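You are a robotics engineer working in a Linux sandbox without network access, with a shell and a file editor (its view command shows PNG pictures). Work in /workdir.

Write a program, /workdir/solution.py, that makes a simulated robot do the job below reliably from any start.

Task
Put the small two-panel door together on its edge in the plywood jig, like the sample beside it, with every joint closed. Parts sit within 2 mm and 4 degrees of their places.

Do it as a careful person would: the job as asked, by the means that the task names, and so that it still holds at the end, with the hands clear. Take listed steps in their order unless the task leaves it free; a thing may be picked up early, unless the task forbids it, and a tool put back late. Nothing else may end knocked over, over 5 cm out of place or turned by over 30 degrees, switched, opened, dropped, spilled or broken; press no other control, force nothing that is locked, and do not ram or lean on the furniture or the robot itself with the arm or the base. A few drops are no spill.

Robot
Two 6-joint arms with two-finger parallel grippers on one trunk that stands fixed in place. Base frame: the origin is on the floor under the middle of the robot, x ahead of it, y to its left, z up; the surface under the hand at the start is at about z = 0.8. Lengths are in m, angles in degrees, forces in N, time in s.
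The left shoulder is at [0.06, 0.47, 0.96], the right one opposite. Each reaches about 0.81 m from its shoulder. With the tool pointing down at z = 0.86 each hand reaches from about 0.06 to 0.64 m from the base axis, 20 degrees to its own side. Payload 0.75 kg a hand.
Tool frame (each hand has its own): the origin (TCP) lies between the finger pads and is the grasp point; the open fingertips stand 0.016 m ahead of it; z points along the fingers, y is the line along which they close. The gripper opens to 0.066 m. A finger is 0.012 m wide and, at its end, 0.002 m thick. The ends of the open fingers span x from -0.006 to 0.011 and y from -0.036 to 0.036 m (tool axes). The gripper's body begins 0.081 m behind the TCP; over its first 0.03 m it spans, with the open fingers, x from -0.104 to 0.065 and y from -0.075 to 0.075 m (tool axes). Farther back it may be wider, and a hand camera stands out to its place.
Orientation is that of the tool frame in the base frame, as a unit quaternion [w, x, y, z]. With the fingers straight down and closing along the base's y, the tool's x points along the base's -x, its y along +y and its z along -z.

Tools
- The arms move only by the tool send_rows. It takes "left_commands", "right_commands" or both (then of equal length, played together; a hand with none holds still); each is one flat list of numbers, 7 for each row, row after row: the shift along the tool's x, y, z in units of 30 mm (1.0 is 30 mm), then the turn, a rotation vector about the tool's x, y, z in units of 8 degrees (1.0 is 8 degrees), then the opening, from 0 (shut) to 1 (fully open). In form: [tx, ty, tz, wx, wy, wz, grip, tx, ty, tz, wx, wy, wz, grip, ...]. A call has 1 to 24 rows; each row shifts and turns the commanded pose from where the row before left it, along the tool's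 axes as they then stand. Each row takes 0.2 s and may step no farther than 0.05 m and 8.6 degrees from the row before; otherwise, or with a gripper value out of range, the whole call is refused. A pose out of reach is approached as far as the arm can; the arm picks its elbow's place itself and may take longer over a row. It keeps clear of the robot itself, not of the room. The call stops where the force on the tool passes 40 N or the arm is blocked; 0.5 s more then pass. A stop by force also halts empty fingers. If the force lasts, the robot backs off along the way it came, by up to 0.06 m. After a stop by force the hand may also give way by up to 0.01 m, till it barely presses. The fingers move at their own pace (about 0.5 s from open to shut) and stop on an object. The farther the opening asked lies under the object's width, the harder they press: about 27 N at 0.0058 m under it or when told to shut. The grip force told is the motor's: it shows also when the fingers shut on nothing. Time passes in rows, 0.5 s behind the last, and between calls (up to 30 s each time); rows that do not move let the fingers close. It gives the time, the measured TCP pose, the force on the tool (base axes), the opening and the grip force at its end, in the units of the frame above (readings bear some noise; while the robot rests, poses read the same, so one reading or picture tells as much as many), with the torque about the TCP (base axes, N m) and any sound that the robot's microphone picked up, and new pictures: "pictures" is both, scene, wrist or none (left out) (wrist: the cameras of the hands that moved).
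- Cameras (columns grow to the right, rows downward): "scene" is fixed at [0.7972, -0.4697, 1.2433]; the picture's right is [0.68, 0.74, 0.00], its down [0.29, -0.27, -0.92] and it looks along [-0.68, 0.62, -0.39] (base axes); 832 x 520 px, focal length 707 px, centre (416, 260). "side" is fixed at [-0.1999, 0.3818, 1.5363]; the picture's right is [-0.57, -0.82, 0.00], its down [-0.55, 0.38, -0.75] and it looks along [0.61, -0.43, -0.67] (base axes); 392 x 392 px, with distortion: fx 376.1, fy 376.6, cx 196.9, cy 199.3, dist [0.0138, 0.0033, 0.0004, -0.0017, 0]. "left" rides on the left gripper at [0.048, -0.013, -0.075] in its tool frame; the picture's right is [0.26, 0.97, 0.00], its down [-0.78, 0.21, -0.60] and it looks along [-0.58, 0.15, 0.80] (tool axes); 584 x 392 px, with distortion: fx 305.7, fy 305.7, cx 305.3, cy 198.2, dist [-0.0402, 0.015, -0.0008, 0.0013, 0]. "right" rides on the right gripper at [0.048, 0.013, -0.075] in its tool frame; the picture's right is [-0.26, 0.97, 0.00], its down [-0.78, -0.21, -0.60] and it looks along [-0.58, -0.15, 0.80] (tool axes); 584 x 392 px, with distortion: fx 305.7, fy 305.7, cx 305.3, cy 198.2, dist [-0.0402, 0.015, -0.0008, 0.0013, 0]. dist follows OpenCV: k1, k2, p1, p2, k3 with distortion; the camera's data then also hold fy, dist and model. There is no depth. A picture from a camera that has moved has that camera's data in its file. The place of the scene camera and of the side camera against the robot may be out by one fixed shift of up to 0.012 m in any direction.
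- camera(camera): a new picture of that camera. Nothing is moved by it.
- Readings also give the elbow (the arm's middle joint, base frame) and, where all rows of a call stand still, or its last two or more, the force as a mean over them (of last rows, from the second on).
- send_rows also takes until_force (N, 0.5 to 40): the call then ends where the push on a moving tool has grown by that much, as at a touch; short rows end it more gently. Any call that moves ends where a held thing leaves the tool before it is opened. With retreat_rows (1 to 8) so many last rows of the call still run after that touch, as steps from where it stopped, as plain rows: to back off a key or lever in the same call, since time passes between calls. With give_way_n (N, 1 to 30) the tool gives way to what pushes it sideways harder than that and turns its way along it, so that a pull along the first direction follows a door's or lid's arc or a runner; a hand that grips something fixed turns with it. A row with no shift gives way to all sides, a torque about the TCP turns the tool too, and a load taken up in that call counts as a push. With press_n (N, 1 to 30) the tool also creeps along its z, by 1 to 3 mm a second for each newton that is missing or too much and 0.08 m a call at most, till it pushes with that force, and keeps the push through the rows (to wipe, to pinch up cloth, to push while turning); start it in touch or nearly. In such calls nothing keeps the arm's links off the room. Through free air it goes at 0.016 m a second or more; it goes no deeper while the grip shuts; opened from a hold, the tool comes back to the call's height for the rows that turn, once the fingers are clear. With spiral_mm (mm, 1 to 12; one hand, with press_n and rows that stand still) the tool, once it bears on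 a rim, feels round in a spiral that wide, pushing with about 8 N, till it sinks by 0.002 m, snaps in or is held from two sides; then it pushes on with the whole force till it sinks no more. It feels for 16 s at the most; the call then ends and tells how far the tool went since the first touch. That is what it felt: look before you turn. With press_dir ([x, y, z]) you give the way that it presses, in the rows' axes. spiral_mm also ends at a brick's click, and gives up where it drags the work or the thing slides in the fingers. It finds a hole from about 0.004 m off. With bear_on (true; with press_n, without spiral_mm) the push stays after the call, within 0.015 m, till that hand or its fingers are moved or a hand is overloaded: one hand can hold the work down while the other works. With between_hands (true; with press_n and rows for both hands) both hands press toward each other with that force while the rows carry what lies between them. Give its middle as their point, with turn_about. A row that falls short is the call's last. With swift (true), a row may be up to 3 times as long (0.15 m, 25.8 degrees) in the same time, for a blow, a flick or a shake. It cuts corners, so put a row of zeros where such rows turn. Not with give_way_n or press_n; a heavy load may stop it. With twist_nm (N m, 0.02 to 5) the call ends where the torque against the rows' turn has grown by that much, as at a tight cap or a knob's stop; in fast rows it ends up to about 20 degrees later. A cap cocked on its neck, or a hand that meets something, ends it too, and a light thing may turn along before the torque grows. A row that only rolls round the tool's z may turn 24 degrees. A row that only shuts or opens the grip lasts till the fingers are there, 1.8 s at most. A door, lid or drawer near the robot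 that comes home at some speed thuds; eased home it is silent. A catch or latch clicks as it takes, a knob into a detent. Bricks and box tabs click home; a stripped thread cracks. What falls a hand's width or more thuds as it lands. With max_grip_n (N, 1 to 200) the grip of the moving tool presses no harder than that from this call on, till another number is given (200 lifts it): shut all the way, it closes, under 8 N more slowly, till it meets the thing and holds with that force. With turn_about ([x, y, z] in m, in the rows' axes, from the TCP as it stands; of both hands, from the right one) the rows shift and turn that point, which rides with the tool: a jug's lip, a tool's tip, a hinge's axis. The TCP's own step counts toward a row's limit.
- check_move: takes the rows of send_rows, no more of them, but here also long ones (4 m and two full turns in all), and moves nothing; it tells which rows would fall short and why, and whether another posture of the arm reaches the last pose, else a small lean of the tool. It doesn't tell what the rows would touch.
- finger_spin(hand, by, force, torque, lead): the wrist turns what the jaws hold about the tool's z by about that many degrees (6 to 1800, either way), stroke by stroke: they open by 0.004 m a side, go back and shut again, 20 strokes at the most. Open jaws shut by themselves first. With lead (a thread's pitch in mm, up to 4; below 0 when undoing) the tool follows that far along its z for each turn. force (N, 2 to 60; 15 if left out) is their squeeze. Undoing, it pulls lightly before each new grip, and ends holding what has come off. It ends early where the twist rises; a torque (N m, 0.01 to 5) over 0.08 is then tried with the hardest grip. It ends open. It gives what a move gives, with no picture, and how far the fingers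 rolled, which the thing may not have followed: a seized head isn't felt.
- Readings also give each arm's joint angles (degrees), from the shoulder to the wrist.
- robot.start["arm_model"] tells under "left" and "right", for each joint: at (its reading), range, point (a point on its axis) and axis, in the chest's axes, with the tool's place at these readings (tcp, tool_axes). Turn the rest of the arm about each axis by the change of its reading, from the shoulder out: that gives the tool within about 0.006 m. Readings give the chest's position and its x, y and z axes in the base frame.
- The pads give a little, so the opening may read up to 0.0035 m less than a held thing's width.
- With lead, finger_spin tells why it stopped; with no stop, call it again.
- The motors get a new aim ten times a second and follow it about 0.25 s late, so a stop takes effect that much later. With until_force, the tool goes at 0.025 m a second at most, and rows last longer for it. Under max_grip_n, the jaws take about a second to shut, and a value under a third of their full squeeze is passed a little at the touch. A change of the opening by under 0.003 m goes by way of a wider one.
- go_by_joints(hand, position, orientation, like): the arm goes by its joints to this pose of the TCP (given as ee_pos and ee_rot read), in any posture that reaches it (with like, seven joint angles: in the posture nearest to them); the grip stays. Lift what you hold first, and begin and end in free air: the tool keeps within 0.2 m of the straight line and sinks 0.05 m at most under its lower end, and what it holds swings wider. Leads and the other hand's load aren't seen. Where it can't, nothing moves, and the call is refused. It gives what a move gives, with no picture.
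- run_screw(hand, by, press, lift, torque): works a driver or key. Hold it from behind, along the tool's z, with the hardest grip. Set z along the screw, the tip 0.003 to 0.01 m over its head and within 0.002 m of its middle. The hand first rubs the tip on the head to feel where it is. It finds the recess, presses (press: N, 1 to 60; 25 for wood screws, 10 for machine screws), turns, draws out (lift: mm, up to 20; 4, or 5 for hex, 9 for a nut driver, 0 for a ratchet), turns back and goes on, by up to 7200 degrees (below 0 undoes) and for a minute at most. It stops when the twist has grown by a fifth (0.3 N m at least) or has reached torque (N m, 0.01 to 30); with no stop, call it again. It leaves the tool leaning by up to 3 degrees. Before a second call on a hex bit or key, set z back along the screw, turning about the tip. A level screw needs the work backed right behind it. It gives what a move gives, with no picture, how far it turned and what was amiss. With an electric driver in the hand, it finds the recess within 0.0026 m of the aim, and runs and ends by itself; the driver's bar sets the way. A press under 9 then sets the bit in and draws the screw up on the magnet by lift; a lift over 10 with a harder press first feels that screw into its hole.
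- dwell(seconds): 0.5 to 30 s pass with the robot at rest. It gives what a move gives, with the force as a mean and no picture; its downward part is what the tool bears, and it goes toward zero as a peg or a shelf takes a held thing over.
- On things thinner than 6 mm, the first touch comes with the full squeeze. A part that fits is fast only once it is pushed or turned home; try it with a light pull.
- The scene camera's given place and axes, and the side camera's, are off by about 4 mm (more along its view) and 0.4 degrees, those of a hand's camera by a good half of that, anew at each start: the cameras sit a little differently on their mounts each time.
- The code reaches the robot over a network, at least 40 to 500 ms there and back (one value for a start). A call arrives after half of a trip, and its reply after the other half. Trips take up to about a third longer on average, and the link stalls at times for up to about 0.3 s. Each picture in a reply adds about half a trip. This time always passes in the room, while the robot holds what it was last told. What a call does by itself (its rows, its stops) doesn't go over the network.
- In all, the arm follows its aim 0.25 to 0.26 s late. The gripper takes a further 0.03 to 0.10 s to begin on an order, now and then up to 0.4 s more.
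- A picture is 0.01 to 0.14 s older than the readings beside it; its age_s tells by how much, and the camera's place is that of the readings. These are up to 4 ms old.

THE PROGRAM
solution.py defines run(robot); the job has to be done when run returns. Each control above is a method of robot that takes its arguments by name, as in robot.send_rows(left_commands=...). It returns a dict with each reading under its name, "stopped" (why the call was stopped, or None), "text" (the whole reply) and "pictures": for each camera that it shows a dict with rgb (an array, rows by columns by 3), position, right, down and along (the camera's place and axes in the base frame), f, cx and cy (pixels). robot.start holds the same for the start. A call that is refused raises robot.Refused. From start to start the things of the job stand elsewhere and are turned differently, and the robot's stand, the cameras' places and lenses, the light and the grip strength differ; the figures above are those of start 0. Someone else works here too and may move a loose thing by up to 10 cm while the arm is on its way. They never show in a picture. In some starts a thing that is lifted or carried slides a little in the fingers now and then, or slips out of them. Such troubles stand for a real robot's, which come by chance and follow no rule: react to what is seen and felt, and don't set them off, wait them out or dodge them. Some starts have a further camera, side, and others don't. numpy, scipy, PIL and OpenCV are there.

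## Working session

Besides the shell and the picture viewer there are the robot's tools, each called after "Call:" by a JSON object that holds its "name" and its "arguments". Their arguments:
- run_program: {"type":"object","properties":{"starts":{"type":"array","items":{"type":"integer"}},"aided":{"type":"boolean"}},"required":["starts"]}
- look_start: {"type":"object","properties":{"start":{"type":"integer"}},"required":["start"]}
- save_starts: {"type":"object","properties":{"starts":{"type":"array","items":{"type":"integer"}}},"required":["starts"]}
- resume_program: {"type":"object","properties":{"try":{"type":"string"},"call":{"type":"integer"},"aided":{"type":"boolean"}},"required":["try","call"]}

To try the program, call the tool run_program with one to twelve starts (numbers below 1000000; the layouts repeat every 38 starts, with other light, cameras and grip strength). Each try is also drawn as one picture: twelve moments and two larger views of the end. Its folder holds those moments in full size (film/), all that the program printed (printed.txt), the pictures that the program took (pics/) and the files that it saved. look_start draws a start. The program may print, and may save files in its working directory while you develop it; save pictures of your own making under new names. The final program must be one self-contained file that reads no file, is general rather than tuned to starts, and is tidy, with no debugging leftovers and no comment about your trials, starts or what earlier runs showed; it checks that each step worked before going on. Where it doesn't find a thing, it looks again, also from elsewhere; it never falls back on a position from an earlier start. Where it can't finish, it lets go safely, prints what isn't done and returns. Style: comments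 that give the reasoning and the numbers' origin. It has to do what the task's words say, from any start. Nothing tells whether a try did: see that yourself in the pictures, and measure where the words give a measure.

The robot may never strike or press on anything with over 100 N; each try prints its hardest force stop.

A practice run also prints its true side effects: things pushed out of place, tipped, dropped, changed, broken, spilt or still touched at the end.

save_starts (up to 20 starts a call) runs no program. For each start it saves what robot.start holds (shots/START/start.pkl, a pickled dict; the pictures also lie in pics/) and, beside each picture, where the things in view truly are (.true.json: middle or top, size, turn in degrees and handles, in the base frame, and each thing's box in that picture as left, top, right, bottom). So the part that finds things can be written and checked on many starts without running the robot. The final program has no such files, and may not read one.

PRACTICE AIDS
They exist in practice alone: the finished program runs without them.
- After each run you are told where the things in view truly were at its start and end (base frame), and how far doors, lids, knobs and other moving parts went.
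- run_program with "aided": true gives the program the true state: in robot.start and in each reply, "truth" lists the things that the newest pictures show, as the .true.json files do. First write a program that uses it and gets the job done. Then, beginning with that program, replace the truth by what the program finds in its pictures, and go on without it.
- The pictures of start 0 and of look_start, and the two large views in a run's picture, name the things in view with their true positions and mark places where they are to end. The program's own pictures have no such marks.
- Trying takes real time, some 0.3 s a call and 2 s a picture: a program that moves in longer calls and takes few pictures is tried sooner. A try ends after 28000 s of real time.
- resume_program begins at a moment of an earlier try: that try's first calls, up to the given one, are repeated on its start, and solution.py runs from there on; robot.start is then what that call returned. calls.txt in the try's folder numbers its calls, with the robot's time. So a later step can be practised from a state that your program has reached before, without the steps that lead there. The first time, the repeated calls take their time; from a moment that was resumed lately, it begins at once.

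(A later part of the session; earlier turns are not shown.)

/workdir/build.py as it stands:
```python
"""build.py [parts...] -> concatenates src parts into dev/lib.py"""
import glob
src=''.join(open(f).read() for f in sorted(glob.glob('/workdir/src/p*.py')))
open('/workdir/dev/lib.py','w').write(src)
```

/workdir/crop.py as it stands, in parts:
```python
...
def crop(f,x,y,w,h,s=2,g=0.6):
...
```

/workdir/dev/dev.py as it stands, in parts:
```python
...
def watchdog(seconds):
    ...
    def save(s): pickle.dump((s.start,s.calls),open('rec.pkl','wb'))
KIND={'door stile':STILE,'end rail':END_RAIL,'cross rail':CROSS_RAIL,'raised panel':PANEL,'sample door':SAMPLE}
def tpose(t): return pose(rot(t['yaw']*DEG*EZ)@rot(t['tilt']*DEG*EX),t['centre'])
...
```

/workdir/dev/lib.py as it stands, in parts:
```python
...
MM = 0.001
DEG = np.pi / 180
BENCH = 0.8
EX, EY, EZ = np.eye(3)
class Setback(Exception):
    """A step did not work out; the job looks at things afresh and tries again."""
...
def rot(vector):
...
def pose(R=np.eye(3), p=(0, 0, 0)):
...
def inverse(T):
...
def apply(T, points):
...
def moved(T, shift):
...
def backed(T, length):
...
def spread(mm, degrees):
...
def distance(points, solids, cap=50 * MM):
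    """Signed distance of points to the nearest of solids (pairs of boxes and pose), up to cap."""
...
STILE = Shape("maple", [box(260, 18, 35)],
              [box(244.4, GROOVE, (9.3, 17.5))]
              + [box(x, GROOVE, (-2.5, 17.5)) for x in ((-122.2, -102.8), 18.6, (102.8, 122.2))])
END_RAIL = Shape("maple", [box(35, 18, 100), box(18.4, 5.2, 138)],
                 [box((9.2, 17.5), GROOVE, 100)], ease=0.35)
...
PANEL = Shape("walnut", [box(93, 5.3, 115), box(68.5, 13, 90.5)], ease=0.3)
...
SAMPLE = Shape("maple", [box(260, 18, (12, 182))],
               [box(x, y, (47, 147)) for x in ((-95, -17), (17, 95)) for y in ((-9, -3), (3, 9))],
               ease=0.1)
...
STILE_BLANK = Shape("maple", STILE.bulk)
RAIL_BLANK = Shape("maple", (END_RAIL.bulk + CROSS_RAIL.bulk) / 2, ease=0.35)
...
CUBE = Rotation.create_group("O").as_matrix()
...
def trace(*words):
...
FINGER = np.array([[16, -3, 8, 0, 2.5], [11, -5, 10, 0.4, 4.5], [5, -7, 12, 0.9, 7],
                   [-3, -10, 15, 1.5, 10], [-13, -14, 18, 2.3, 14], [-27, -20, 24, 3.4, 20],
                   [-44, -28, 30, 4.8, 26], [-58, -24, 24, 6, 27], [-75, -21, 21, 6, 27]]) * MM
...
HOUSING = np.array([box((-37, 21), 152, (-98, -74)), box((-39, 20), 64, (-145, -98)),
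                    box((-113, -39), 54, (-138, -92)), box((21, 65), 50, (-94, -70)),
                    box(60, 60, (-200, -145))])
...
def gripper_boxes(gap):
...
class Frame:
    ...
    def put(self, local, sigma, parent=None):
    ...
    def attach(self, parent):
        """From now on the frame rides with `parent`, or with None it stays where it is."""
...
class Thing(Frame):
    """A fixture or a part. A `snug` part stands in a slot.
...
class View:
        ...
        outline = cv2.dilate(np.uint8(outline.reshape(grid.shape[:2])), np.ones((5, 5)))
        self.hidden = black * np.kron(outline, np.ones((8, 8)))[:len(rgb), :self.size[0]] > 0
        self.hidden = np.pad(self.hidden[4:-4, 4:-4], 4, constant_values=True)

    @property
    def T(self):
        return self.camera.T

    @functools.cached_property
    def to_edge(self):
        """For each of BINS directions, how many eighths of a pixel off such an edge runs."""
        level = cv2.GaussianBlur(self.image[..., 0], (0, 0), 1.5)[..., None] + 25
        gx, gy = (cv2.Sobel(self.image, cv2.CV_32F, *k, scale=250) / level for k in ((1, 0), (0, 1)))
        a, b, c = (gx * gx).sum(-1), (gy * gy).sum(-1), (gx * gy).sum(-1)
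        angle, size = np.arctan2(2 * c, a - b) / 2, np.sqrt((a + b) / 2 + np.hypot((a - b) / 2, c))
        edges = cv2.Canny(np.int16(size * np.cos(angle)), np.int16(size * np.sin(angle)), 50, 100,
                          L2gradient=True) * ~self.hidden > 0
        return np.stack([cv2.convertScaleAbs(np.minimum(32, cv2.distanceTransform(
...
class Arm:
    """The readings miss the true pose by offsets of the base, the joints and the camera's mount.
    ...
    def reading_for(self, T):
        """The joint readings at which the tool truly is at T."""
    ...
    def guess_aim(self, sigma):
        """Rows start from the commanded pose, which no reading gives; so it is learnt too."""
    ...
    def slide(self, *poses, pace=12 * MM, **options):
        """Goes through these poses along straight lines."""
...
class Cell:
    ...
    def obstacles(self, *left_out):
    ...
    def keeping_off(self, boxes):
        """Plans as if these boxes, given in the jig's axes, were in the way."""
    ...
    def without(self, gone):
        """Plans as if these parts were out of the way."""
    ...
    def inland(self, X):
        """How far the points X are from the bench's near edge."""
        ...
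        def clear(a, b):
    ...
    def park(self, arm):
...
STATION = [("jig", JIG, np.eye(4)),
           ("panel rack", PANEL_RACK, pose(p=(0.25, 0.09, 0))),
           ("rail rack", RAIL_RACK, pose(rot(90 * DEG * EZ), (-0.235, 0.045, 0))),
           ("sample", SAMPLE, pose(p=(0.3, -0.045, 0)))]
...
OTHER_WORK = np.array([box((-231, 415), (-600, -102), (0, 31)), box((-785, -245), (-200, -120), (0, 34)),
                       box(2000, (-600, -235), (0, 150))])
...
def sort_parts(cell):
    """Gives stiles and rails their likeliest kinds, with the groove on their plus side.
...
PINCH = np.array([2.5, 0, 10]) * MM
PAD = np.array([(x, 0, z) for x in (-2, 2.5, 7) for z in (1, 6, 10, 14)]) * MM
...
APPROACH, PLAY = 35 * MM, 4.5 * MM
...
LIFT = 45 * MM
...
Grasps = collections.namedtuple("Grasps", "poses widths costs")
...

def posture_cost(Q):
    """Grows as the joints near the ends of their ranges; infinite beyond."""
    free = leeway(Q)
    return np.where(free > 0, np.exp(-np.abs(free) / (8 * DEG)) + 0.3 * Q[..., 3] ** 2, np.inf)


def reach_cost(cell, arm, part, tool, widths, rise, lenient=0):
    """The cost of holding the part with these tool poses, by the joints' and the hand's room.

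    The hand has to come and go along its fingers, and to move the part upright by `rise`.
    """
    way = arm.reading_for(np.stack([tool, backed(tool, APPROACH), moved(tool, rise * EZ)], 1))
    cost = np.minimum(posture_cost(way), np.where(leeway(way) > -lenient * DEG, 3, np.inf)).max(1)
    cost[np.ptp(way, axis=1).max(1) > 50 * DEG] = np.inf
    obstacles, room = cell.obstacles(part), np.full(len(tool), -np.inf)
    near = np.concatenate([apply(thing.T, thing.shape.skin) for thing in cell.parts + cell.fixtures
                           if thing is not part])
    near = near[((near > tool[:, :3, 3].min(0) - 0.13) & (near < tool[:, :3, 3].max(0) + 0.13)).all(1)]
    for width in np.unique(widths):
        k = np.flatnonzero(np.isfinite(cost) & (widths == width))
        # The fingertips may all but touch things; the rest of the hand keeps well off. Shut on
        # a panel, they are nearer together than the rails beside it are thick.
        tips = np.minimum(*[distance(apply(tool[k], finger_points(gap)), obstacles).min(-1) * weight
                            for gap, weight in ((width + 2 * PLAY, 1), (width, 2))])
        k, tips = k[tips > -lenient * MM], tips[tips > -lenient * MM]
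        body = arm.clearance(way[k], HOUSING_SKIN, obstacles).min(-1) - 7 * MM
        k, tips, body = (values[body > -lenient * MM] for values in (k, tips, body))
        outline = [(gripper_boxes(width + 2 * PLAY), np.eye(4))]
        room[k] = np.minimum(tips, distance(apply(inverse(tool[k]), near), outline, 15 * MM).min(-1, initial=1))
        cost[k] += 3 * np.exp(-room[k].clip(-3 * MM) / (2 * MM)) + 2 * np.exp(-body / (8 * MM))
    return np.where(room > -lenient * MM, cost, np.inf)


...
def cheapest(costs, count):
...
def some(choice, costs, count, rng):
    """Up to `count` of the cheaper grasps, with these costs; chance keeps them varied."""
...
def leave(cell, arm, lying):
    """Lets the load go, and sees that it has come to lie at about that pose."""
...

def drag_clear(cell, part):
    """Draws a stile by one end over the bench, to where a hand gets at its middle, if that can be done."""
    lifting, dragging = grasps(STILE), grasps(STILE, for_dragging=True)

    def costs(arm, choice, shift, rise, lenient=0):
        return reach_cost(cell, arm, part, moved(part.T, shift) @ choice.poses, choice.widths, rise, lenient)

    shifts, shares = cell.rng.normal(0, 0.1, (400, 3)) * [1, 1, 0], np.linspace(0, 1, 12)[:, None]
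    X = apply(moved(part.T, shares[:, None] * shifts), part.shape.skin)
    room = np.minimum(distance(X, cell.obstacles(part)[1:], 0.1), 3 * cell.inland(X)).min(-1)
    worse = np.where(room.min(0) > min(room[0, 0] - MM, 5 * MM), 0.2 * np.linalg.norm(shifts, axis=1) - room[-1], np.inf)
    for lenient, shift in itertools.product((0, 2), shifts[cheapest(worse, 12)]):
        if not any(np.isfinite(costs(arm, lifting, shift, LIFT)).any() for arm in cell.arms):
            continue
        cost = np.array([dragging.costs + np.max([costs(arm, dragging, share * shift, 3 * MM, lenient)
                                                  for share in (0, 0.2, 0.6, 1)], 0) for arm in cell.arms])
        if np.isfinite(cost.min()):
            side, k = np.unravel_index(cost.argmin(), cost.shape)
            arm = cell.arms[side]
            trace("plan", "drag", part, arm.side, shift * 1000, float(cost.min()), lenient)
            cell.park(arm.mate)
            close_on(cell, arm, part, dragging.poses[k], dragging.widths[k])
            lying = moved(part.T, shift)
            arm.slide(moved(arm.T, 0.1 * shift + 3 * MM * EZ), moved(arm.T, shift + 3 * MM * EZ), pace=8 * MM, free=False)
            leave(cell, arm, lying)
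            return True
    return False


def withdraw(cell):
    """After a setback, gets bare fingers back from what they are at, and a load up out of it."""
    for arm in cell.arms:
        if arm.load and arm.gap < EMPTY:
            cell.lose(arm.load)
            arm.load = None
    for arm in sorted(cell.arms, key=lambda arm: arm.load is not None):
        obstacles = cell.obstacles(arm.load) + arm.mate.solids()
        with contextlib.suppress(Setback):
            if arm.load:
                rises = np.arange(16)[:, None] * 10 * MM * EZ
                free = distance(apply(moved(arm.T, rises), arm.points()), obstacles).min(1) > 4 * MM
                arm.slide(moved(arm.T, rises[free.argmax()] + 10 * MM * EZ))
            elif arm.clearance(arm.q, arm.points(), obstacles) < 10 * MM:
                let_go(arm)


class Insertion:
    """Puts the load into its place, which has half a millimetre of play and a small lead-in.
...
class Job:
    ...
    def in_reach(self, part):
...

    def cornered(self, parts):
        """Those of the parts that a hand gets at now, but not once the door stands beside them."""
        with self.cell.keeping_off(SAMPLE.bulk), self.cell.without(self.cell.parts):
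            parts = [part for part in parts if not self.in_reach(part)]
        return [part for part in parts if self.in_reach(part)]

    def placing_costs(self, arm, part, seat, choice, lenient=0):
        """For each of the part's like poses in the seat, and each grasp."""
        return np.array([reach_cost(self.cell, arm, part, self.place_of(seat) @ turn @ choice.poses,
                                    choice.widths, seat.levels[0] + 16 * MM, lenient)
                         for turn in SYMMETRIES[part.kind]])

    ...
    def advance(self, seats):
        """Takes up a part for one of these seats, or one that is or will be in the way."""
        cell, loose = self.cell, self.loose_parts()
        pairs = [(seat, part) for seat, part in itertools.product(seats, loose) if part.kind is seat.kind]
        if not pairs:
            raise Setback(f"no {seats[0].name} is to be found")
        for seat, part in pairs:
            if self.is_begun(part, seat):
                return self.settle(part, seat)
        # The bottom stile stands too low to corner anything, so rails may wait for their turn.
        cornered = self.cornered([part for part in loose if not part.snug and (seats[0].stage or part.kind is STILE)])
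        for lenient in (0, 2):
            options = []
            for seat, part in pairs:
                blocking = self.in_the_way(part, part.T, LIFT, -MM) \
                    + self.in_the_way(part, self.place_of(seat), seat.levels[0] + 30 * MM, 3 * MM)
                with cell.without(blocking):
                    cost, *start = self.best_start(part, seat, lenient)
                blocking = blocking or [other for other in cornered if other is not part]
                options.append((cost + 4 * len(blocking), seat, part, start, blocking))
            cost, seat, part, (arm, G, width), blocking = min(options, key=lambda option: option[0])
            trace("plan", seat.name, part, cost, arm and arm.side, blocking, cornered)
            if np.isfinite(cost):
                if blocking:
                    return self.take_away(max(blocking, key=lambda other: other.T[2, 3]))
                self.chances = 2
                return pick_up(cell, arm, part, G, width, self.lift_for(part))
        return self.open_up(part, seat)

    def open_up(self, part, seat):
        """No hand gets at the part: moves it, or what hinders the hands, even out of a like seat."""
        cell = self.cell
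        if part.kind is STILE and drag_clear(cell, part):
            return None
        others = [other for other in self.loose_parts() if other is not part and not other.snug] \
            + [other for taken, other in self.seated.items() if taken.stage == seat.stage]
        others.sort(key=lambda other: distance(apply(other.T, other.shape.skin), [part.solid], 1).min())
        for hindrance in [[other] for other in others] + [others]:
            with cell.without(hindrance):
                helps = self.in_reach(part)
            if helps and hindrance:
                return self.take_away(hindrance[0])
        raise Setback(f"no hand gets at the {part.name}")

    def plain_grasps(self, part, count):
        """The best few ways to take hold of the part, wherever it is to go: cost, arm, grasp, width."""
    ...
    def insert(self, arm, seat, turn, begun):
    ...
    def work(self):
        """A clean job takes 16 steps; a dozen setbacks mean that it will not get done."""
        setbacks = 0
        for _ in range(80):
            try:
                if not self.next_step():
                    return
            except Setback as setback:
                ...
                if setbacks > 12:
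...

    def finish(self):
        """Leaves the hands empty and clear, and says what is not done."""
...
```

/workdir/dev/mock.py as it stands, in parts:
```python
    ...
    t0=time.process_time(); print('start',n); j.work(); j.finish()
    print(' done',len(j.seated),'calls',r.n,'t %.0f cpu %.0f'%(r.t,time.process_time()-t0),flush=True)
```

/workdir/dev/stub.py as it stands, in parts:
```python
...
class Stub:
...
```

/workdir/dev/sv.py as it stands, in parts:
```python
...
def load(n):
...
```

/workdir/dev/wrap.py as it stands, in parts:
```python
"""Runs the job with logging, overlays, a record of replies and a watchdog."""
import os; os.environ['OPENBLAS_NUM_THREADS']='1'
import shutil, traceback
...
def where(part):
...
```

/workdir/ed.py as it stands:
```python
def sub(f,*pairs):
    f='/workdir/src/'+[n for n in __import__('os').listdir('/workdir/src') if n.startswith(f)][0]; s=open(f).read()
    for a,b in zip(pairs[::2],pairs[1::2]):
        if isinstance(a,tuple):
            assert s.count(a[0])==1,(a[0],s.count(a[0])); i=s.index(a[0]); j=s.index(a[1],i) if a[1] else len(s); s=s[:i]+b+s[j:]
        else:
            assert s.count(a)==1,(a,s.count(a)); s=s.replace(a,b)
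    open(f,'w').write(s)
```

```bash
cd /workdir/dev; cat stub.py; cat > mock2.py <<'E'
"""Planning test from the true layouts, no vision: python mock2.py N... [-v] [-dP drop chance per carry] [-mP move chance] [-far]"""
import os,json,glob; os.environ['OPENBLAS_NUM_THREADS']='1'
from dev import *
from stub import Stub
watchdog(3000)
def opt(k): return float(([a[2:] for a in sys.argv if a.startswith('-'+k) and a[2:3].isdigit()]+[0])[0])
V_='-v' in sys.argv; PD,PM=opt('d'),opt('m')
def fmt(w):
    if isinstance(w,Thing): return w.name+'%d'%(w.span.start//6)
    if isinstance(w,list): return '['+' '.join(fmt(x) for x in w)+']'
    return '%.2f'%w if isinstance(w,float) else str(w)
LOG=[]
def tr(*a):
    if a[0] in('plan','deliver','SETBACK','DROP'): LOG.append('   '+' '.join(map(fmt,a)))
lib.trace=tr; lib.print=lambda *a:0
Cell.views=lambda s,r,least=0:[]; Cell.track=lambda *a,**k:True; Cell.still_there=lambda *a:True; Insertion.doubt=lambda s:0.0001
def read(s,reply,_r=Arm.read):
    _r(s,reply)
    if s.gap<1e-4: s.gap=s.w
Arm.read=read
_c=lib.close_on
def scatter(cell,part,at,sigma):
    for _ in range(3000):
        faces=CUBE[np.abs(CUBE[:,2,1])>.5] if RN.random()<.75 or part.shape is PANEL else CUBE[np.abs(CUBE[:,2,part.shape.half.argmax()])<.5]
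        d=part.T[:3,part.shape.half.argmax()]; F=faces[RN.integers(len(faces))]; e=F[:,part.shape.half.argmax()]
        T=pose(rot((np.arctan2(d[1],d[0])-np.arctan2(e[1],e[0])+RN.normal(0,.4))*EZ)@F,at+RN.normal(0,sigma,3)); T[2,3]+=BENCH-apply(T,part.shape.corners)[:,2].min(); sigma*=1.003
        if distance(apply(T,part.shape.skin),cell.obstacles(part)[1:]).min()>MM and cell.inland(apply(T,part.shape.corners)).min()>0:
            part.put(T,spread(0,0)); part.snug=False; tr('DROP',part,((inverse(cell.fixtures[0].T)@T)[:3,3]*1000).round(),(inverse(cell.fixtures[0].T)@T)[:3,part.shape.half.argmax()].round(2)); return
def close_on(cell,arm,part,G,w):
    if not part.snug and part.parent is None and RN.random()<PM: scatter(cell,part,part.T[:3,3],.05); raise Setback('moved')
    arm.w=w-.0007; _c(cell,arm,part,G,w)
lib.close_on=close_on
_t=Cell.travel
def travel(s,arm,goal,*a,**k):
    o=_t(s,arm,goal,*a,**k); p=arm.load
    if p and (p.shape is not PANEL or '-p' in sys.argv) and RN.random()<PD:
        arm.load=None; at=p.T[:3,3]; p.attach(None); scatter(s,p,at,.03); raise Setback('dropped')
    return o
Cell.travel=travel
lib.SAG*=0; lib.FRICTION*=0
def survey(cell,plan):
    for a in cell.arms: cell.park(a)
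    return []
lib.survey=survey
def truth(n):
    seen=[]
    for f in sorted(glob.glob(f'/workdir/shots/{n}/pics/*.true.json')):
        d=json.load(open(f)); d=d if isinstance(d,list) else d.get('things',d)
        for t in d:
            if t['name'] in KIND and not any(t['name']==u['name'] and t['centre']==u['centre'] for u in seen): seen.append(t)
    return seen
for n in [int(a) for a in sys.argv[1:] if a[0]!='-']:
    RN=np.random.default_rng(n); LOG.clear(); r=Stub(n%38); j=Job(r); c=j.cell; ts=truth(n%38)
    x,y,_=[t for t in ts if t['name']=='sample door'][0]['centre']; J=pose(rot(90*DEG*EZ),(x-.045,y-.3,.8))
    c.fixtures=[Thing(c.belief,nm,s,J@T,spread(0,0)) for nm,s,T in STATION]; c.furniture.append((OTHER_WORK,J))
    for a in c.arms: a.guess_aim(spread(0,0)); a.doubt*=0
    for t in ts:
        if t['name']=='sample door': continue
        nm=t['name'].split()[-1]; p=Thing(c.belief,nm,{'stile':STILE_BLANK,'rail':RAIL_BLANK,'panel':PANEL}[nm],tpose(t),spread(0,0)); c.parts.append(p)
        p.snug=nm=='panel'; p.grooves=np.array([9.,9. if t['name']=='cross rail' else -9.])
    if len(c.parts)<7: print(n,'incomplete truth'); continue
    sort_parts(c); t0=time.process_time(); j.work(); j.finish()
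    print('start',n,'OK' if len(j.seated)==7 else 'FAILED','calls',r.n,'t %.0f cpu %.0f'%(r.t,time.process_time()-t0),'picks',sum('plan' in l for l in LOG),'drags',sum('drag' in l for l in LOG),'drops',sum('DROP' in l for l in LOG),'setbacks',sum('SETBACK' in l for l in LOG),flush=True)
    if V_ or len(j.seated)<7: print('\n'.join([l for l in LOG if V_ or 'deliver' not in l][:26]))
E
timeout 500 python mock2.py 28 -v
```

```text
"""Kinematic stand-in for smoke tests: python stub.py START"""
import sys,os; sys.path.insert(0,'/workdir'); from dev import *
class Stub:
    Refused=RuntimeError
    def __init__(s,n):
        s.start=pickle.load(open(f'/workdir/shots/{n}/start.pkl','rb')); s.o=dict(s.start); s.n=0; s.t=0
    def camera(s,camera): return s.start
    def send_rows(s,pictures=None,**kw):
        s.n+=1; s.o=dict(s.o,stopped=None,text=''); s.t+=1+.2*max(len(v)//7 for v in kw.values())
        s.o['pictures']={h:s.start['pictures'][h] for h in ('left','right') if pictures and h+'_commands' in kw}|({'scene':s.start['pictures']['scene']} if pictures=='both' else {})
        for h,y in(('left',.47),('right',-.47)):
            T=pose(Rotation.from_quat(np.roll(s.o[h+'_ee_rot'],-1)).as_matrix(),s.o[h+'_ee_pos'])
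            for r in np.reshape(kw.get(h+'_commands',[]),(-1,7)):
                assert np.linalg.norm(r[:3])*30<=50 and np.linalg.norm(r[3:6])*8<=8.6,r
                T=T@pose(rot(r[3:6]*8*DEG),r[:3]*.03); s.o[h+'_finger_gap']=r[6]*OPEN
            s.o[h+'_ee_pos']=T[:3,3]; s.o[h+'_ee_rot']=np.roll(Rotation.from_matrix(T[:3,:3]).as_quat(),1)
            s.o[h+'_joint angles']=np.insert(joints_for(moved(T,[-.06,-y,-.96]))/DEG*([-1,1,1,-1,1,-1] if y>0 else 1),2,0)
        return s.o
if __name__=='__main__':
    os.makedirs('/tmp/stub',exist_ok=True); os.chdir('/tmp/stub'); import solution; r=Stub(sys.argv[1]); solution.run(r); print('calls',r.n,'t',r.t)
start 28 FAILED calls 53 t 145 cpu 20 picks 29 drags 0 drops 0 setbacks 13
   plan bottom stile stile33 4.44 left [] [stile33]
   deliver left [bottom stile] [0.15  inf]
   plan right rail rail35 1.32 right [] []
   deliver right [left rail right rail] [ inf  inf 0.42  inf]
   plan cross rail rail36 1.26 right [] []
   deliver right [cross rail] [0.66  inf  inf  inf]
   plan left rail rail34 inf None [] []
   plan left rail rail34 inf None [] []
   SETBACK no hand gets at the rail
   plan left rail rail34 inf None [] []
   plan left rail rail34 inf None [] []
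   SETBACK no hand gets at the rail
   plan left rail rail34 inf None [] []
   plan left rail rail34 inf None [] []
   SETBACK no hand gets at the rail
   plan left rail rail34 inf None [] []
   plan left rail rail34 inf None [] []
   SETBACK no hand gets at the rail
   plan left rail rail34 inf None [] []
   plan left rail rail34 inf None [] []
   SETBACK no hand gets at the rail
   plan left rail rail34 inf None [] []
   plan left rail rail34 inf None [] []
   SETBACK no hand gets at the rail
   plan left rail rail34 inf None [] []
   plan left rail rail34 inf None [] []
```

```bash
cd /workdir/dev; (timeout 570 python mock2.py $(seq 0 18) > /tmp/m_a.txt 2>&1 &); timeout 570 python mock2.py $(seq 19 37) > /tmp/m_b.txt 2>&1; sleep 5; cat /tmp/m_a.txt /tmp/m_b.txt | grep -E "^start|incompl|Error"
```

```text
start 0 OK calls 133 t 370 cpu 13 picks 8 drags 0 drops 0 setbacks 0
start 1 OK calls 131 t 358 cpu 12 picks 7 drags 0 drops 0 setbacks 0
start 2 OK calls 141 t 393 cpu 13 picks 8 drags 0 drops 0 setbacks 0
start 3 OK calls 140 t 388 cpu 14 picks 7 drags 0 drops 0 setbacks 0
start 4 OK calls 142 t 400 cpu 13 picks 8 drags 0 drops 0 setbacks 0
start 5 OK calls 152 t 426 cpu 17 picks 8 drags 0 drops 0 setbacks 0
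start 6 OK calls 152 t 434 cpu 15 picks 7 drags 0 drops 0 setbacks 0
start 7 OK calls 144 t 403 cpu 13 picks 7 drags 0 drops 0 setbacks 0
start 8 OK calls 140 t 373 cpu 14 picks 8 drags 0 drops 0 setbacks 0
start 9 OK calls 152 t 422 cpu 15 picks 8 drags 0 drops 0 setbacks 0
start 10 OK calls 139 t 387 cpu 14 picks 7 drags 0 drops 0 setbacks 0
start 11 OK calls 143 t 406 cpu 13 picks 8 drags 0 drops 0 setbacks 0
start 12 OK calls 144 t 401 cpu 13 picks 7 drags 0 drops 0 setbacks 0
start 13 OK calls 144 t 408 cpu 12 picks 7 drags 0 drops 0 setbacks 0
start 14 OK calls 140 t 385 cpu 13 picks 9 drags 0 drops 0 setbacks 0
start 15 OK calls 142 t 384 cpu 15 picks 8 drags 0 drops 0 setbacks 0
start 16 OK calls 130 t 356 cpu 11 picks 7 drags 0 drops 0 setbacks 0
start 17 OK calls 152 t 425 cpu 16 picks 7 drags 0 drops 0 setbacks 0
start 18 OK calls 144 t 412 cpu 12 picks 7 drags 0 drops 0 setbacks 0
start 19 OK calls 155 t 430 cpu 19 picks 8 drags 0 drops 0 setbacks 0
start 20 OK calls 139 t 375 cpu 16 picks 8 drags 0 drops 0 setbacks 0
start 21 OK calls 155 t 433 cpu 16 picks 8 drags 0 drops 0 setbacks 0
start 22 OK calls 141 t 386 cpu 13 picks 8 drags 0 drops 0 setbacks 0
start 23 OK calls 189 t 540 cpu 17 picks 10 drags 1 drops 0 setbacks 0
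start 24 OK calls 143 t 398 cpu 13 picks 7 drags 0 drops 0 setbacks 0
start 25 OK calls 130 t 362 cpu 12 picks 7 drags 0 drops 0 setbacks 0
start 26 OK calls 154 t 437 cpu 15 picks 8 drags 0 drops 0 setbacks 0
start 27 OK calls 139 t 383 cpu 13 picks 7 drags 0 drops 0 setbacks 0
start 28 FAILED calls 53 t 145 cpu 18 picks 29 drags 0 drops 0 setbacks 13
start 29 OK calls 152 t 422 cpu 14 picks 7 drags 0 drops 0 setbacks 0
start 30 OK calls 141 t 388 cpu 14 picks 7 drags 0 drops 0 setbacks 0
start 31 FAILED calls 52 t 144 cpu 19 picks 29 drags 0 drops 0 setbacks 13
start 32 OK calls 128 t 349 cpu 11 picks 7 drags 0 drops 0 setbacks 0
start 33 FAILED calls 142 t 406 cpu 102 picks 32 drags 0 drops 0 setbacks 13
start 34 OK calls 143 t 404 cpu 13 picks 7 drags 0 drops 0 setbacks 0
start 35 OK calls 143 t 397 cpu 16 picks 7 drags 0 drops 0 setbacks 0
start 36 OK calls 166 t 467 cpu 16 picks 8 drags 0 drops 0 setbacks 0
start 37 OK calls 150 t 416 cpu 13 picks 8 drags 0 drops 0 setbacks 0
```

```bash
cd /workdir; ls runs/022_start66/pics | head -24; cat crop.py; cat shots/28/pics/000_scene.true.json | head -c 2500
```

```text
000_left.json
000_left.png
000_right.json
000_right.png
000_scene.json
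000_scene.png
000_side.json
000_side.png
004_left.json
004_left.png
005_left.json
005_left.png
007_left.json
007_left.png
008_left.json
008_left.png
013_right.json
013_right.png
015_right.json
015_right.png
016_right.json
016_right.png
018_right.json
018_right.png
import sys,cv2,numpy as np
from mont import mont
def crop(f,x,y,w,h,s=2,g=0.6):
    im=cv2.imread(f)[y:y+h,x:x+w]; im=np.uint8(255*(im/255.)**g); return cv2.resize(im,None,fx=s,fy=s,interpolation=cv2.INTER_CUBIC)
{"time_s": 0.0, "things": [{"name": "door stile", "centre": [0.399, 0.039, 0.817], "size": [0.26, 0.018, 0.035], "yaw": 93.0, "tilt": 0, "foot_top_z": [0.8, 0.835], "box": [489, 280, 559, 373]}, {"name": "end rail", "centre": [0.532, -0.051, 0.809], "size": [0.035, 0.018, 0.138], "yaw": 1.0, "tilt": 90, "foot_top_z": [0.8, 0.818], "box": [591, 348, 642, 406]}, {"name": "end rail", "centre": [0.412, -0.255, 0.809], "size": [0.035, 0.018, 0.138], "yaw": 78.0, "tilt": 90, "foot_top_z": [0.8, 0.818], "box": [374, 402, 504, 471]}, {"name": "cross rail", "centre": [0.287, -0.282, 0.809], "size": [0.034, 0.018, 0.138], "yaw": 95.0, "tilt": 90, "foot_top_z": [0.8, 0.818], "box": [244, 389, 374, 441]}, {"name": "raised panel", "centre": [0.332, 0.32, 0.861], "size": [0.093, 0.013, 0.115], "yaw": -90.0, "tilt": 0, "foot_top_z": [0.804, 0.919], "box": [536, 200, 558, 259]}, {"name": "raised panel", "centre": [0.388, 0.32, 0.861], "size": [0.093, 0.013, 0.115], "yaw": -90.0, "tilt": 0, "foot_top_z": [0.804, 0.919], "box": [569, 202, 591, 263]}, {"name": "door stile", "centre": [0.338, 0.007, 0.817], "size": [0.26, 0.018, 0.035], "yaw": -95.0, "tilt": 180, "foot_top_z": [0.8, 0.835], "box": [415, 281, 524, 359]}, {"name": "sample door", "centre": [0.495, 0.37, 0.897], "size": [0.26, 0.018, 0.17], "yaw": -90.0, "tilt":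 0, "foot_top_z": [0.812, 0.982], "box": [628, 160, 676, 293]}]}
```

```bash
cd /workdir; grep -A12 "FAILED" /tmp/m_b.txt | grep -A12 -E "start 31|start 33" | cut -c1-150; cd dev; timeout 200 python mock2.py 23 -v | cut -c1-150; cd ..; python - <<'E'
from crop import *
import json
ims=[crop(f'runs/022_start66/pics/{n}.png',0,0,584,392,1,0.8) for n in ('004_left','005_left','007_left','008_left','013_right','015_right')]
cv2.imwrite('v/a.png',np.vstack([np.hstack(ims[:3]),np.hstack(ims[3:])]))
for n in (31,33):
    for t in json.load(open(f'shots/{n}/pics/000_scene.true.json'))['things']: print(n,t['name'],t['centre'],t['yaw'],t['tilt'])
E
```

```text
start 31 FAILED calls 52 t 144 cpu 19 picks 29 drags 0 drops 0 setbacks 13
   plan bottom stile stile33 0.66 left [] [stile33]
   plan cross rail rail36 1.05 right [] []
   plan right rail rail35 1.31 right [] []
   plan left rail rail34 inf None [] []
   plan left rail rail34 inf None [] []
   SETBACK no hand gets at the rail
   plan left rail rail34 inf None [] []
   plan left rail rail34 inf None [] []
   SETBACK no hand gets at the rail
   plan left rail rail34 inf None [] []
   plan left rail rail34 inf None [] []
   SETBACK no hand gets at the rail
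--
start 33 FAILED calls 142 t 406 cpu 102 picks 32 drags 0 drops 0 setbacks 13
   plan bottom stile stile39 4.71 left [] []
   plan cross rail rail36 0.93 right [] []
   plan right rail rail34 1.75 right [] []
   plan left rail rail35 3.68 right [] []
   plan left panel panel37 0.96 left [] []
   plan right panel panel38 3.77 left [] []
   plan top stile stile33 inf None [] []
   plan top stile stile33 inf None [] []
   SETBACK no hand gets at the stile
   plan top stile stile33 inf None [] []
   plan top stile stile33 inf None [] []
   SETBACK no hand gets at the stile
start 23 OK calls 189 t 540 cpu 19 picks 10 drags 1 drops 0 setbacks 0
   plan bottom stile stile39 4.85 right [] []
   deliver right [bottom stile] [inf inf]
   deliver left [bottom stile] [ inf 0.31]
   plan left rail rail34 4.26 right [] [rail34]
   deliver right [left rail right rail] [inf inf inf inf]
   deliver left [left rail right rail] [0.05  inf  inf  inf]
   plan cross rail rail36 0.76 right [] []
   deliver right [cross rail] [0.21  inf  inf  inf]
   plan right rail rail35 1.26 right [] []
   deliver right [right rail] [0.58  inf]
   plan left panel panel37 1.00 left [] []
   deliver left [left panel right panel] [0.72  inf  inf  inf  inf  inf  inf  inf]
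   plan right panel panel38 4.28 left [] []
   deliver left [right panel] [inf inf inf inf]
   deliver right [right panel] [ inf  inf 0.53  inf]
   plan top stile stile33 inf None [] []
   plan top stile stile33 inf None [] []
   plan drag stile33 left [-66.64 -52.8   -0.  ] 4.29 0
   plan top stile stile33 4.65 right [] []
   deliver right [top stile] [inf inf]
   deliver left [top stile] [inf 0.1]
31 door stile [0.383, 0.014, 0.817] -77.0 0
31 end rail [0.508, 0.07, 0.809] -176.0 90
31 end rail [0.392, -0.303, 0.809] 79.0 90
31 cross rail [0.466, -0.273, 0.816] -168.0 90
31 raised panel [0.332, 0.32, 0.861] -90.0 0
31 raised panel [0.388, 0.32, 0.861] -90.0 0
31 door stile [0.31, 0.0, 0.817] -92.0 180
31 sample door [0.495, 0.37, 0.897] -90.0 0
33 door stile [0.349, 0.005, 0.817] -92.0 0
33 end rail [0.457, -0.336, 0.809] 117.0 90
33 end rail [0.467, -0.218, 0.809] 179.0 90
33 cross rail [0.276, -0.196, 0.817] -85.0 90
33 raised panel [0.282, 0.22, 0.861] -90.0 0
33 raised panel [0.338, 0.22, 0.861] -90.0 0
33 door stile [0.275, -0.036, 0.817] -84.0 180
33 sample door [0.445, 0.27, 0.897] -90.0 0
33 paper-wrapped board [0.702, 0.062, 0.815] -90.0 0
33 small pigeonhole drawer [0.75, 0.09, 0.857] -178.0 0
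```

View /workdir/v/a.png

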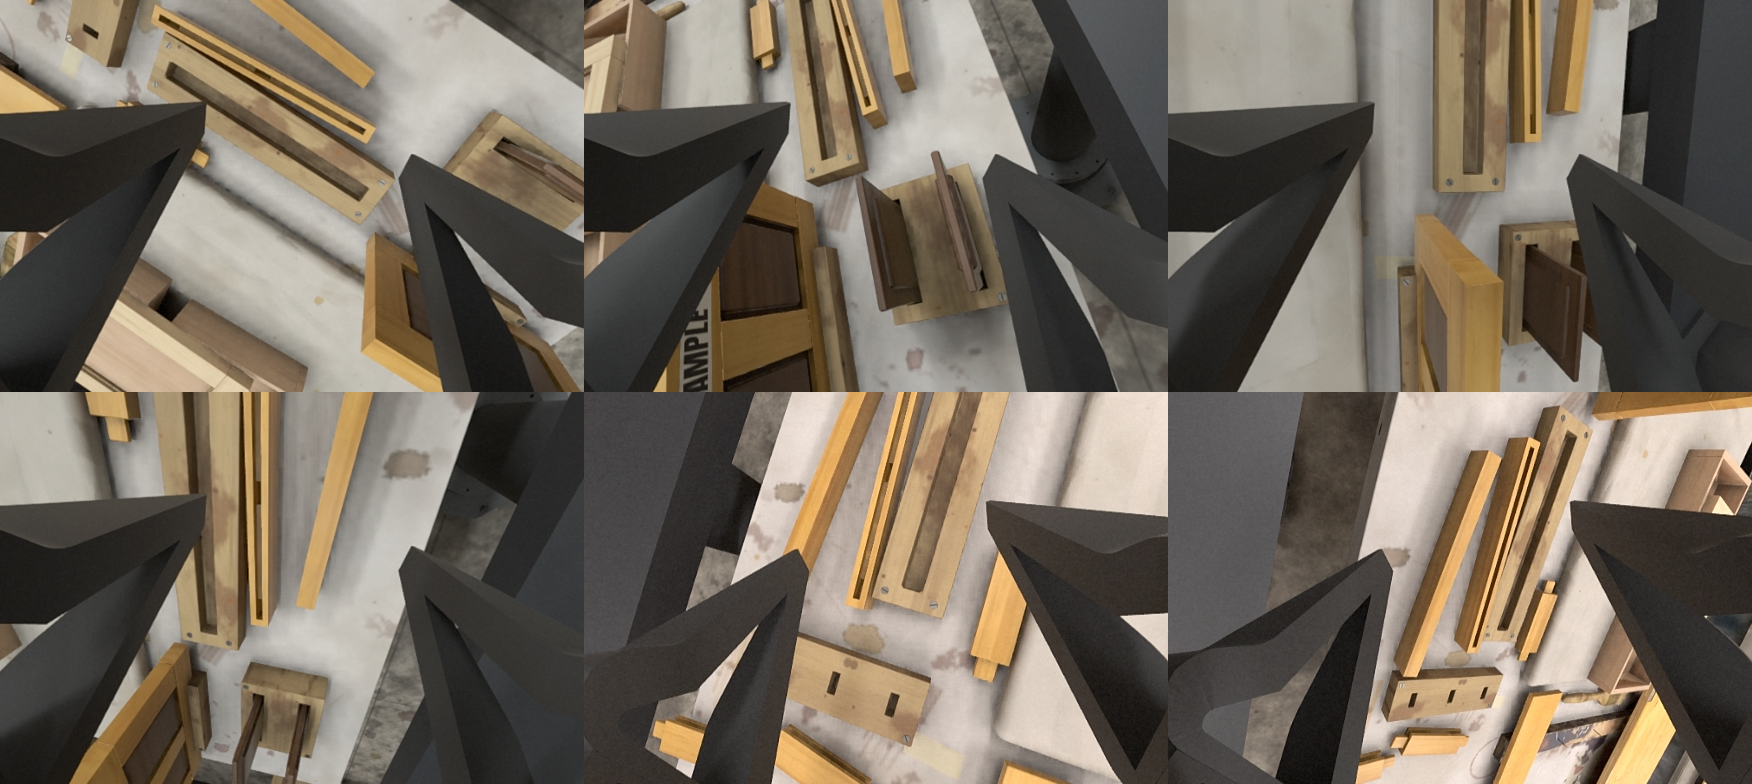

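```bash
cd /workdir; cat > /tmp/e4.py <<'E'
import sys; sys.path.insert(0,'/workdir')
from ed import sub
sub('p8',('@functools.cache\ndef grasps','def posture_cost'),'''def pinches(shape, places, step):
    """Grasps all round the closing axis, `step` degrees apart, at places (block, axis, x, y, z in mm)."""
    angles = np.arange(0, 360, step)[:, None] * DEG
    poses, widths, costs = [], [], []
    for block, axis, *points in places:
        half, closing = shape.bulk[block, 1], np.eye(3)[axis]
        for point, side in itertools.product(np.array(list(itertools.product(*points))) * MM, (closing, -closing)):
            across = np.roll(closing, 1)
            R = rot(angles * closing) @ np.c_[across, side, np.cross(across, side)]
            T = pose(R, point - R @ PINCH)
            borne = (np.abs(apply(T, PAD)) < half).all(-1).mean(-1)
            fingers, housing = (distance(apply(inverse(T), shape.skin), [(boxes, np.eye(4))]).min(-1)
                                for boxes in (gripper_boxes(2 * (half[axis] + MM)), HOUSING))
            # The part's weight turns it in the fingers the more, the farther off they hold.
            lever_cost = (np.linalg.norm(point) / (50 * MM)) ** 2 * (2 if shape is STILE else 0.3)
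            good = (borne > 0.24) & (fingers > 0) & (housing > 7 * MM)
            poses.append(T[good])
            widths.append(np.full(good.sum(), 2 * half[axis]))
            costs.append((3 * (1 - borne) ** 2 + lever_cost + np.exp(1 - housing / (7 * MM)))[good])
    return Grasps(*map(np.concatenate, (poses, widths, costs)))


def either_way(*lengths):
    return sorted({sign * length for length in lengths for sign in (1, -1)})


@functools.cache
def grasps(shape):
    """The ways to carry a part. A stile is so long that it has to be held near its middle."""
    ends = either_way(0, 20, 34, 43)
    if shape is STILE:
        places = [(0, 1, either_way(0, 10, 25, 45), [0], either_way(5, 11)),
                  (0, 2, either_way(0, 30), either_way(2), [0])]
    elif shape is PANEL:
        places = [(1, 1, either_way(0, 12, 24), [0], either_way(0, 30, 39))]
    else:
        places = [(0, 0, [0], either_way(0, 3, 6), ends), (0, 1, either_way(0, 10), [0], ends),
                  (1, 0, [0], [0], either_way(61))]
    return pinches(shape, places, 7.5)


@functools.cache
def nips(shape):
    """Holds that are only good for dragging, but get at a part which lies close to something.

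    They are shallow; and one finger may come down close beside the part, with the hand leaning
    away from that side, since the fingers' backs are wedges.
    """
    if shape is STILE:
        along = either_way(0, 45, 90, 112, 124)
        places = [(0, 1, along, [0], either_way(11, 17)), (0, 2, along, either_way(2, 8), [0])]
    else:
        along = either_way(0, 43)
        places = [(0, 0, [0], either_way(8), along), (0, 1, either_way(16), [0], along),
                  (1, 0, [0], either_way(2, 4.5), either_way(63))]
    poses, widths, costs = pinches(shape, places, 15)
    variants = [(poses, widths, 0.3 * costs)]
    for side, lean in itertools.product((1, -1), (0, 8)):
        tip = np.outer(widths / 2 + PLAY, side * EY) + FINGER[0, 0] * EZ
        change = pose(rot(-side * lean * DEG * EX), tip - side * 2.5 * MM * EY) @ pose(p=-tip)
        variants.append((poses @ change, widths, 0.3 * costs + 1 + 0.1 * lean))
    return Grasps(*map(np.concatenate, zip(*variants)))


''','''    way = arm.reading_for(np.stack([tool, backed(tool, APPROACH)''','''    if not len(tool):
        return np.zeros(0)
    way = arm.reading_for(np.stack([tool, backed(tool, APPROACH)''')
sub('p9',('def drag_clear','def withdraw'),'''def drag_clear(cell, part):
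    """Draws a stile or rail over the bench to where a hand can take it up; False if there is no way."""
    def costs(arm, choice, shift, rise, lenient):
        return choice.costs + reach_cost(cell, arm, part, moved(part.T, shift) @ choice.poses, choice.widths,
                                         rise, lenient)

    rng = cell.rng
    holds = {arm: some(nips(part.kind), costs(arm, nips(part.kind), 0, 0, 1), 300, rng) for arm in cell.arms}
    shifts = rng.normal(size=(600, 3)) * [1, 1, 0] * rng.choice([0.015, 0.04, 0.1], (600, 1))
    X = apply(moved(part.T, np.linspace(0, 1, 12)[:, None, None] * shifts), part.shape.skin)
    room = np.minimum(distance(X, cell.obstacles(part)[1:], 0.1), 3 * cell.inland(X)).min(-1)
    # The way is no tighter than its start, short, and ends as far from everything as may be.
    rank = np.where(room.min(0) > min(room[0, 0] - MM, 5 * MM), 0.2 * np.linalg.norm(shifts, axis=1) - room[-1], np.inf)
    for shift, arm in itertools.product(shifts[cheapest(rank + rng.uniform(0, 0.1, len(rank)) * room[-1].max(), 30)], cell.arms):
        cost = np.max([costs(arm, holds[arm], share * shift, 3 * MM, 1) for share in (0, 0.2, 0.6, 1)], 0)
        if np.isfinite(cost).any() and any(np.isfinite(costs(taker, grasps(part.kind), shift, LIFT, 0)).any()
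                                           for taker in cell.arms):
            trace("plan", "drag", part, arm.side, shift * 1000, float(cost.min()))
            cell.park(arm.mate)
            close_on(cell, arm, part, holds[arm].poses[cost.argmin()], holds[arm].widths[cost.argmin()])
            lying = moved(part.T, shift)
            arm.slide(*[moved(arm.T, share * shift + 2 * MM * EZ) for share in (0.1, 1)], pace=6 * MM, free=False)
            leave(cell, arm, lying)
            return True
    return False


''')
sub('pa',('    def cornered(self, parts):','    def placing_costs'),'''    def cornered(self, parts):
        """Those of the parts that no hand will get at once the door stands beside them."""
        with self.cell.keeping_off(SAMPLE.bulk), self.cell.without(self.cell.parts):
            return [part for part in parts if not self.in_reach(part)]

''','''(seats[0].stage or part.kind is STILE)])
''','''(seats[0].stage or part.kind is STILE)])
        for part in [part for part in cornered if not self.in_reach(part)]:
            cornered.remove(part)
            if part.kind is not PANEL and drag_clear(cell, part):
                return None
''','''        """No hand gets at the part: moves it, or what hinders the hands, even out of a like seat."""
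        cell = self.cell
        if part.kind is STILE and drag_clear(cell, part):
            return None
''','''        """No hand gets at the part: takes away what hinders them, even out of a like seat."""
        cell = self.cell
''','''        raise Setback(f"no hand gets at the {part.name}")

    def plain''','''        if part.kind is PANEL or not drag_clear(cell, part):
            raise Setback(f"no hand gets at the {part.name}")
        return None

    def plain''')
E
python /tmp/e4.py; python build.py; cd dev; python - <<'E'
from dev import *
for s in (STILE,END_RAIL): print(len(grasps(s).poses),len(nips(s).poses))
w=np.array([.035]); 
for side in (1,-1):
    tip=np.outer(w/2+PLAY,side*EY)+.016*EZ; C=(pose(rot(-side*8*DEG*EX),tip-side*2.5*MM*EY)@pose(p=-tip))[0]
    print(side,apply(C,np.array([[0,side*.022,.016],[0,-side*.022,.016],[0,0,-.1]]))*1000)
E
(timeout 500 python mock2.py 28 23 -v > /tmp/m_a.txt 2>&1 &) ; timeout 500 python mock2.py 31 33 -v | grep -v deliver | cut -c1-150; grep -v deliver /tmp/m_a.txt | cut -c1-150
```

```text
1472 10880
4480 3440
1 [[  0.    19.5   16.  ]
 [  0.   -24.07  22.12]
 [  0.   -18.43 -95.81]]
-1 [[  0.   -19.5   16.  ]
 [  0.    24.07  22.12]
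 [  0.    18.43 -95.81]]
start 31 OK calls 149 t 419 cpu 18 picks 8 drags 1 drops 0 setbacks 0
   plan bottom stile stile33 0.66 left [] [stile33]
   plan drag rail34 left [ 9.13 11.27  0.  ] 8.58
   plan right rail rail34 4.88 left [] [rail34]
   plan cross rail rail36 1.10 right [] []
   plan left rail rail35 3.77 right [] []
   plan left panel panel37 0.52 left [] []
   plan right panel panel38 2.32 left [] []
   plan top stile stile39 0.20 left [] []
start 33 OK calls 154 t 427 cpu 17 picks 8 drags 1 drops 0 setbacks 0
   plan drag stile33 left [-18.54  -1.75   0.  ] 2.67
   plan bottom stile stile33 0.55 right [] [stile33]
   plan cross rail rail36 1.08 right [] []
   plan right rail rail34 1.91 right [] []
   plan left rail rail35 3.90 right [] []
   plan left panel panel37 0.87 left [] []
   plan right panel panel38 3.77 left [] []
   plan top stile stile39 0.25 right [] []
start 28 OK calls 153 t 420 cpu 18 picks 8 drags 1 drops 0 setbacks 0
```

```bash
cd /workdir/dev; sleep 20; grep -v deliver /tmp/m_a.txt | cut -c1-150;  (timeout 540 python mock2.py $(seq 100 119) -d0.2 -m0.15 > /tmp/m_a.txt 2>&1 &); timeout 540 python mock2.py $(seq 120 139) -d0.2 -m0.15 > /tmp/m_b.txt 2>&1; cat /tmp/m_a.txt /tmp/m_b.txt | grep -E "^start|incompl|Error"
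```

```text
start 28 OK calls 153 t 420 cpu 18 picks 8 drags 1 drops 0 setbacks 0
   plan bottom stile stile33 4.44 left [] [stile33]
   plan drag rail34 right [-14.23  -3.79   0.  ] 7.93
   plan right rail rail35 1.19 right [] []
   plan cross rail rail36 1.30 right [] []
   plan left rail rail34 5.59 right [] []
   plan left panel panel37 0.53 left [] []
   plan right panel panel38 2.33 left [] []
   plan top stile stile39 0.56 left [] []
start 23 OK calls 166 t 459 cpu 21 picks 8 drags 1 drops 0 setbacks 0
   plan drag stile33 left [-22.69 -10.57  -0.  ] 4.73
   plan bottom stile stile33 0.70 left [] [stile33]
   plan cross rail rail36 0.80 right [] []
   plan right rail rail35 1.28 right [] []
   plan left rail rail34 7.91 right [] []
   plan left panel panel37 0.96 left [] []
   plan right panel panel38 4.29 left [] []
   plan top stile stile39 0.43 left [] []
start 100 FAILED calls 191 t 565 cpu 46 picks 29 drags 2 drops 5 setbacks 13
start 101 OK calls 127 t 344 cpu 13 picks 7 drags 0 drops 0 setbacks 0
start 102 OK calls 168 t 472 cpu 18 picks 9 drags 0 drops 1 setbacks 1
start 103 FAILED calls 149 t 432 cpu 106 picks 29 drags 0 drops 3 setbacks 13
start 104 OK calls 153 t 419 cpu 21 picks 10 drags 1 drops 2 setbacks 2
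start 105 FAILED calls 73 t 211 cpu 35 picks 26 drags 0 drops 3 setbacks 13
start 106 FAILED calls 30 t 97 cpu 14 picks 22 drags 0 drops 4 setbacks 13
start 107 OK calls 150 t 418 cpu 19 picks 9 drags 1 drops 1 setbacks 1
start 108 OK calls 140 t 391 cpu 19 picks 8 drags 0 drops 1 setbacks 1
start 109 FAILED calls 181 t 524 cpu 42 picks 28 drags 1 drops 5 setbacks 13
start 110 OK calls 156 t 443 cpu 16 picks 8 drags 0 drops 1 setbacks 1
start 111 FAILED calls 54 t 137 cpu 5 picks 3 drags 1 drops 1 setbacks 13
start 112 OK calls 185 t 519 cpu 22 picks 10 drags 1 drops 2 setbacks 2
start 113 OK calls 172 t 498 cpu 21 picks 12 drags 1 drops 5 setbacks 5
start 114 OK calls 212 t 610 cpu 31 picks 14 drags 1 drops 5 setbacks 5
start 115 OK calls 131 t 360 cpu 19 picks 9 drags 0 drops 2 setbacks 2
start 116 OK calls 197 t 564 cpu 23 picks 12 drags 2 drops 2 setbacks 2
start 117 FAILED calls 201 t 610 cpu 50 picks 25 drags 0 drops 7 setbacks 13
start 120 OK calls 204 t 604 cpu 25 picks 10 drags 0 drops 3 setbacks 3
start 121 OK calls 174 t 487 cpu 18 picks 9 drags 1 drops 1 setbacks 1
start 122 OK calls 186 t 520 cpu 27 picks 15 drags 2 drops 6 setbacks 6
start 123 OK calls 151 t 435 cpu 17 picks 8 drags 0 drops 1 setbacks 1
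start 124 OK calls 138 t 385 cpu 17 picks 7 drags 0 drops 0 setbacks 0
start 125 OK calls 175 t 488 cpu 34 picks 13 drags 1 drops 4 setbacks 5
start 126 OK calls 174 t 489 cpu 20 picks 9 drags 0 drops 2 setbacks 2
start 127 OK calls 243 t 704 cpu 41 picks 15 drags 1 drops 5 setbacks 5
start 128 OK calls 196 t 561 cpu 21 picks 13 drags 1 drops 5 setbacks 5
start 129 OK calls 182 t 506 cpu 24 picks 9 drags 0 drops 1 setbacks 1
start 130 OK calls 219 t 627 cpu 24 picks 15 drags 2 drops 7 setbacks 7
start 131 OK calls 165 t 472 cpu 23 picks 8 drags 0 drops 1 setbacks 1
start 132 OK calls 164 t 475 cpu 19 picks 9 drags 0 drops 2 setbacks 2
start 133 OK calls 158 t 436 cpu 22 picks 8 drags 0 drops 0 setbacks 0
start 134 OK calls 143 t 392 cpu 18 picks 8 drags 0 drops 0 setbacks 0
start 135 OK calls 170 t 483 cpu 24 picks 10 drags 0 drops 2 setbacks 2
start 136 OK calls 184 t 538 cpu 27 picks 14 drags 0 drops 7 setbacks 7
start 137 FAILED calls 153 t 424 cpu 62 picks 31 drags 1 drops 2 setbacks 13
```

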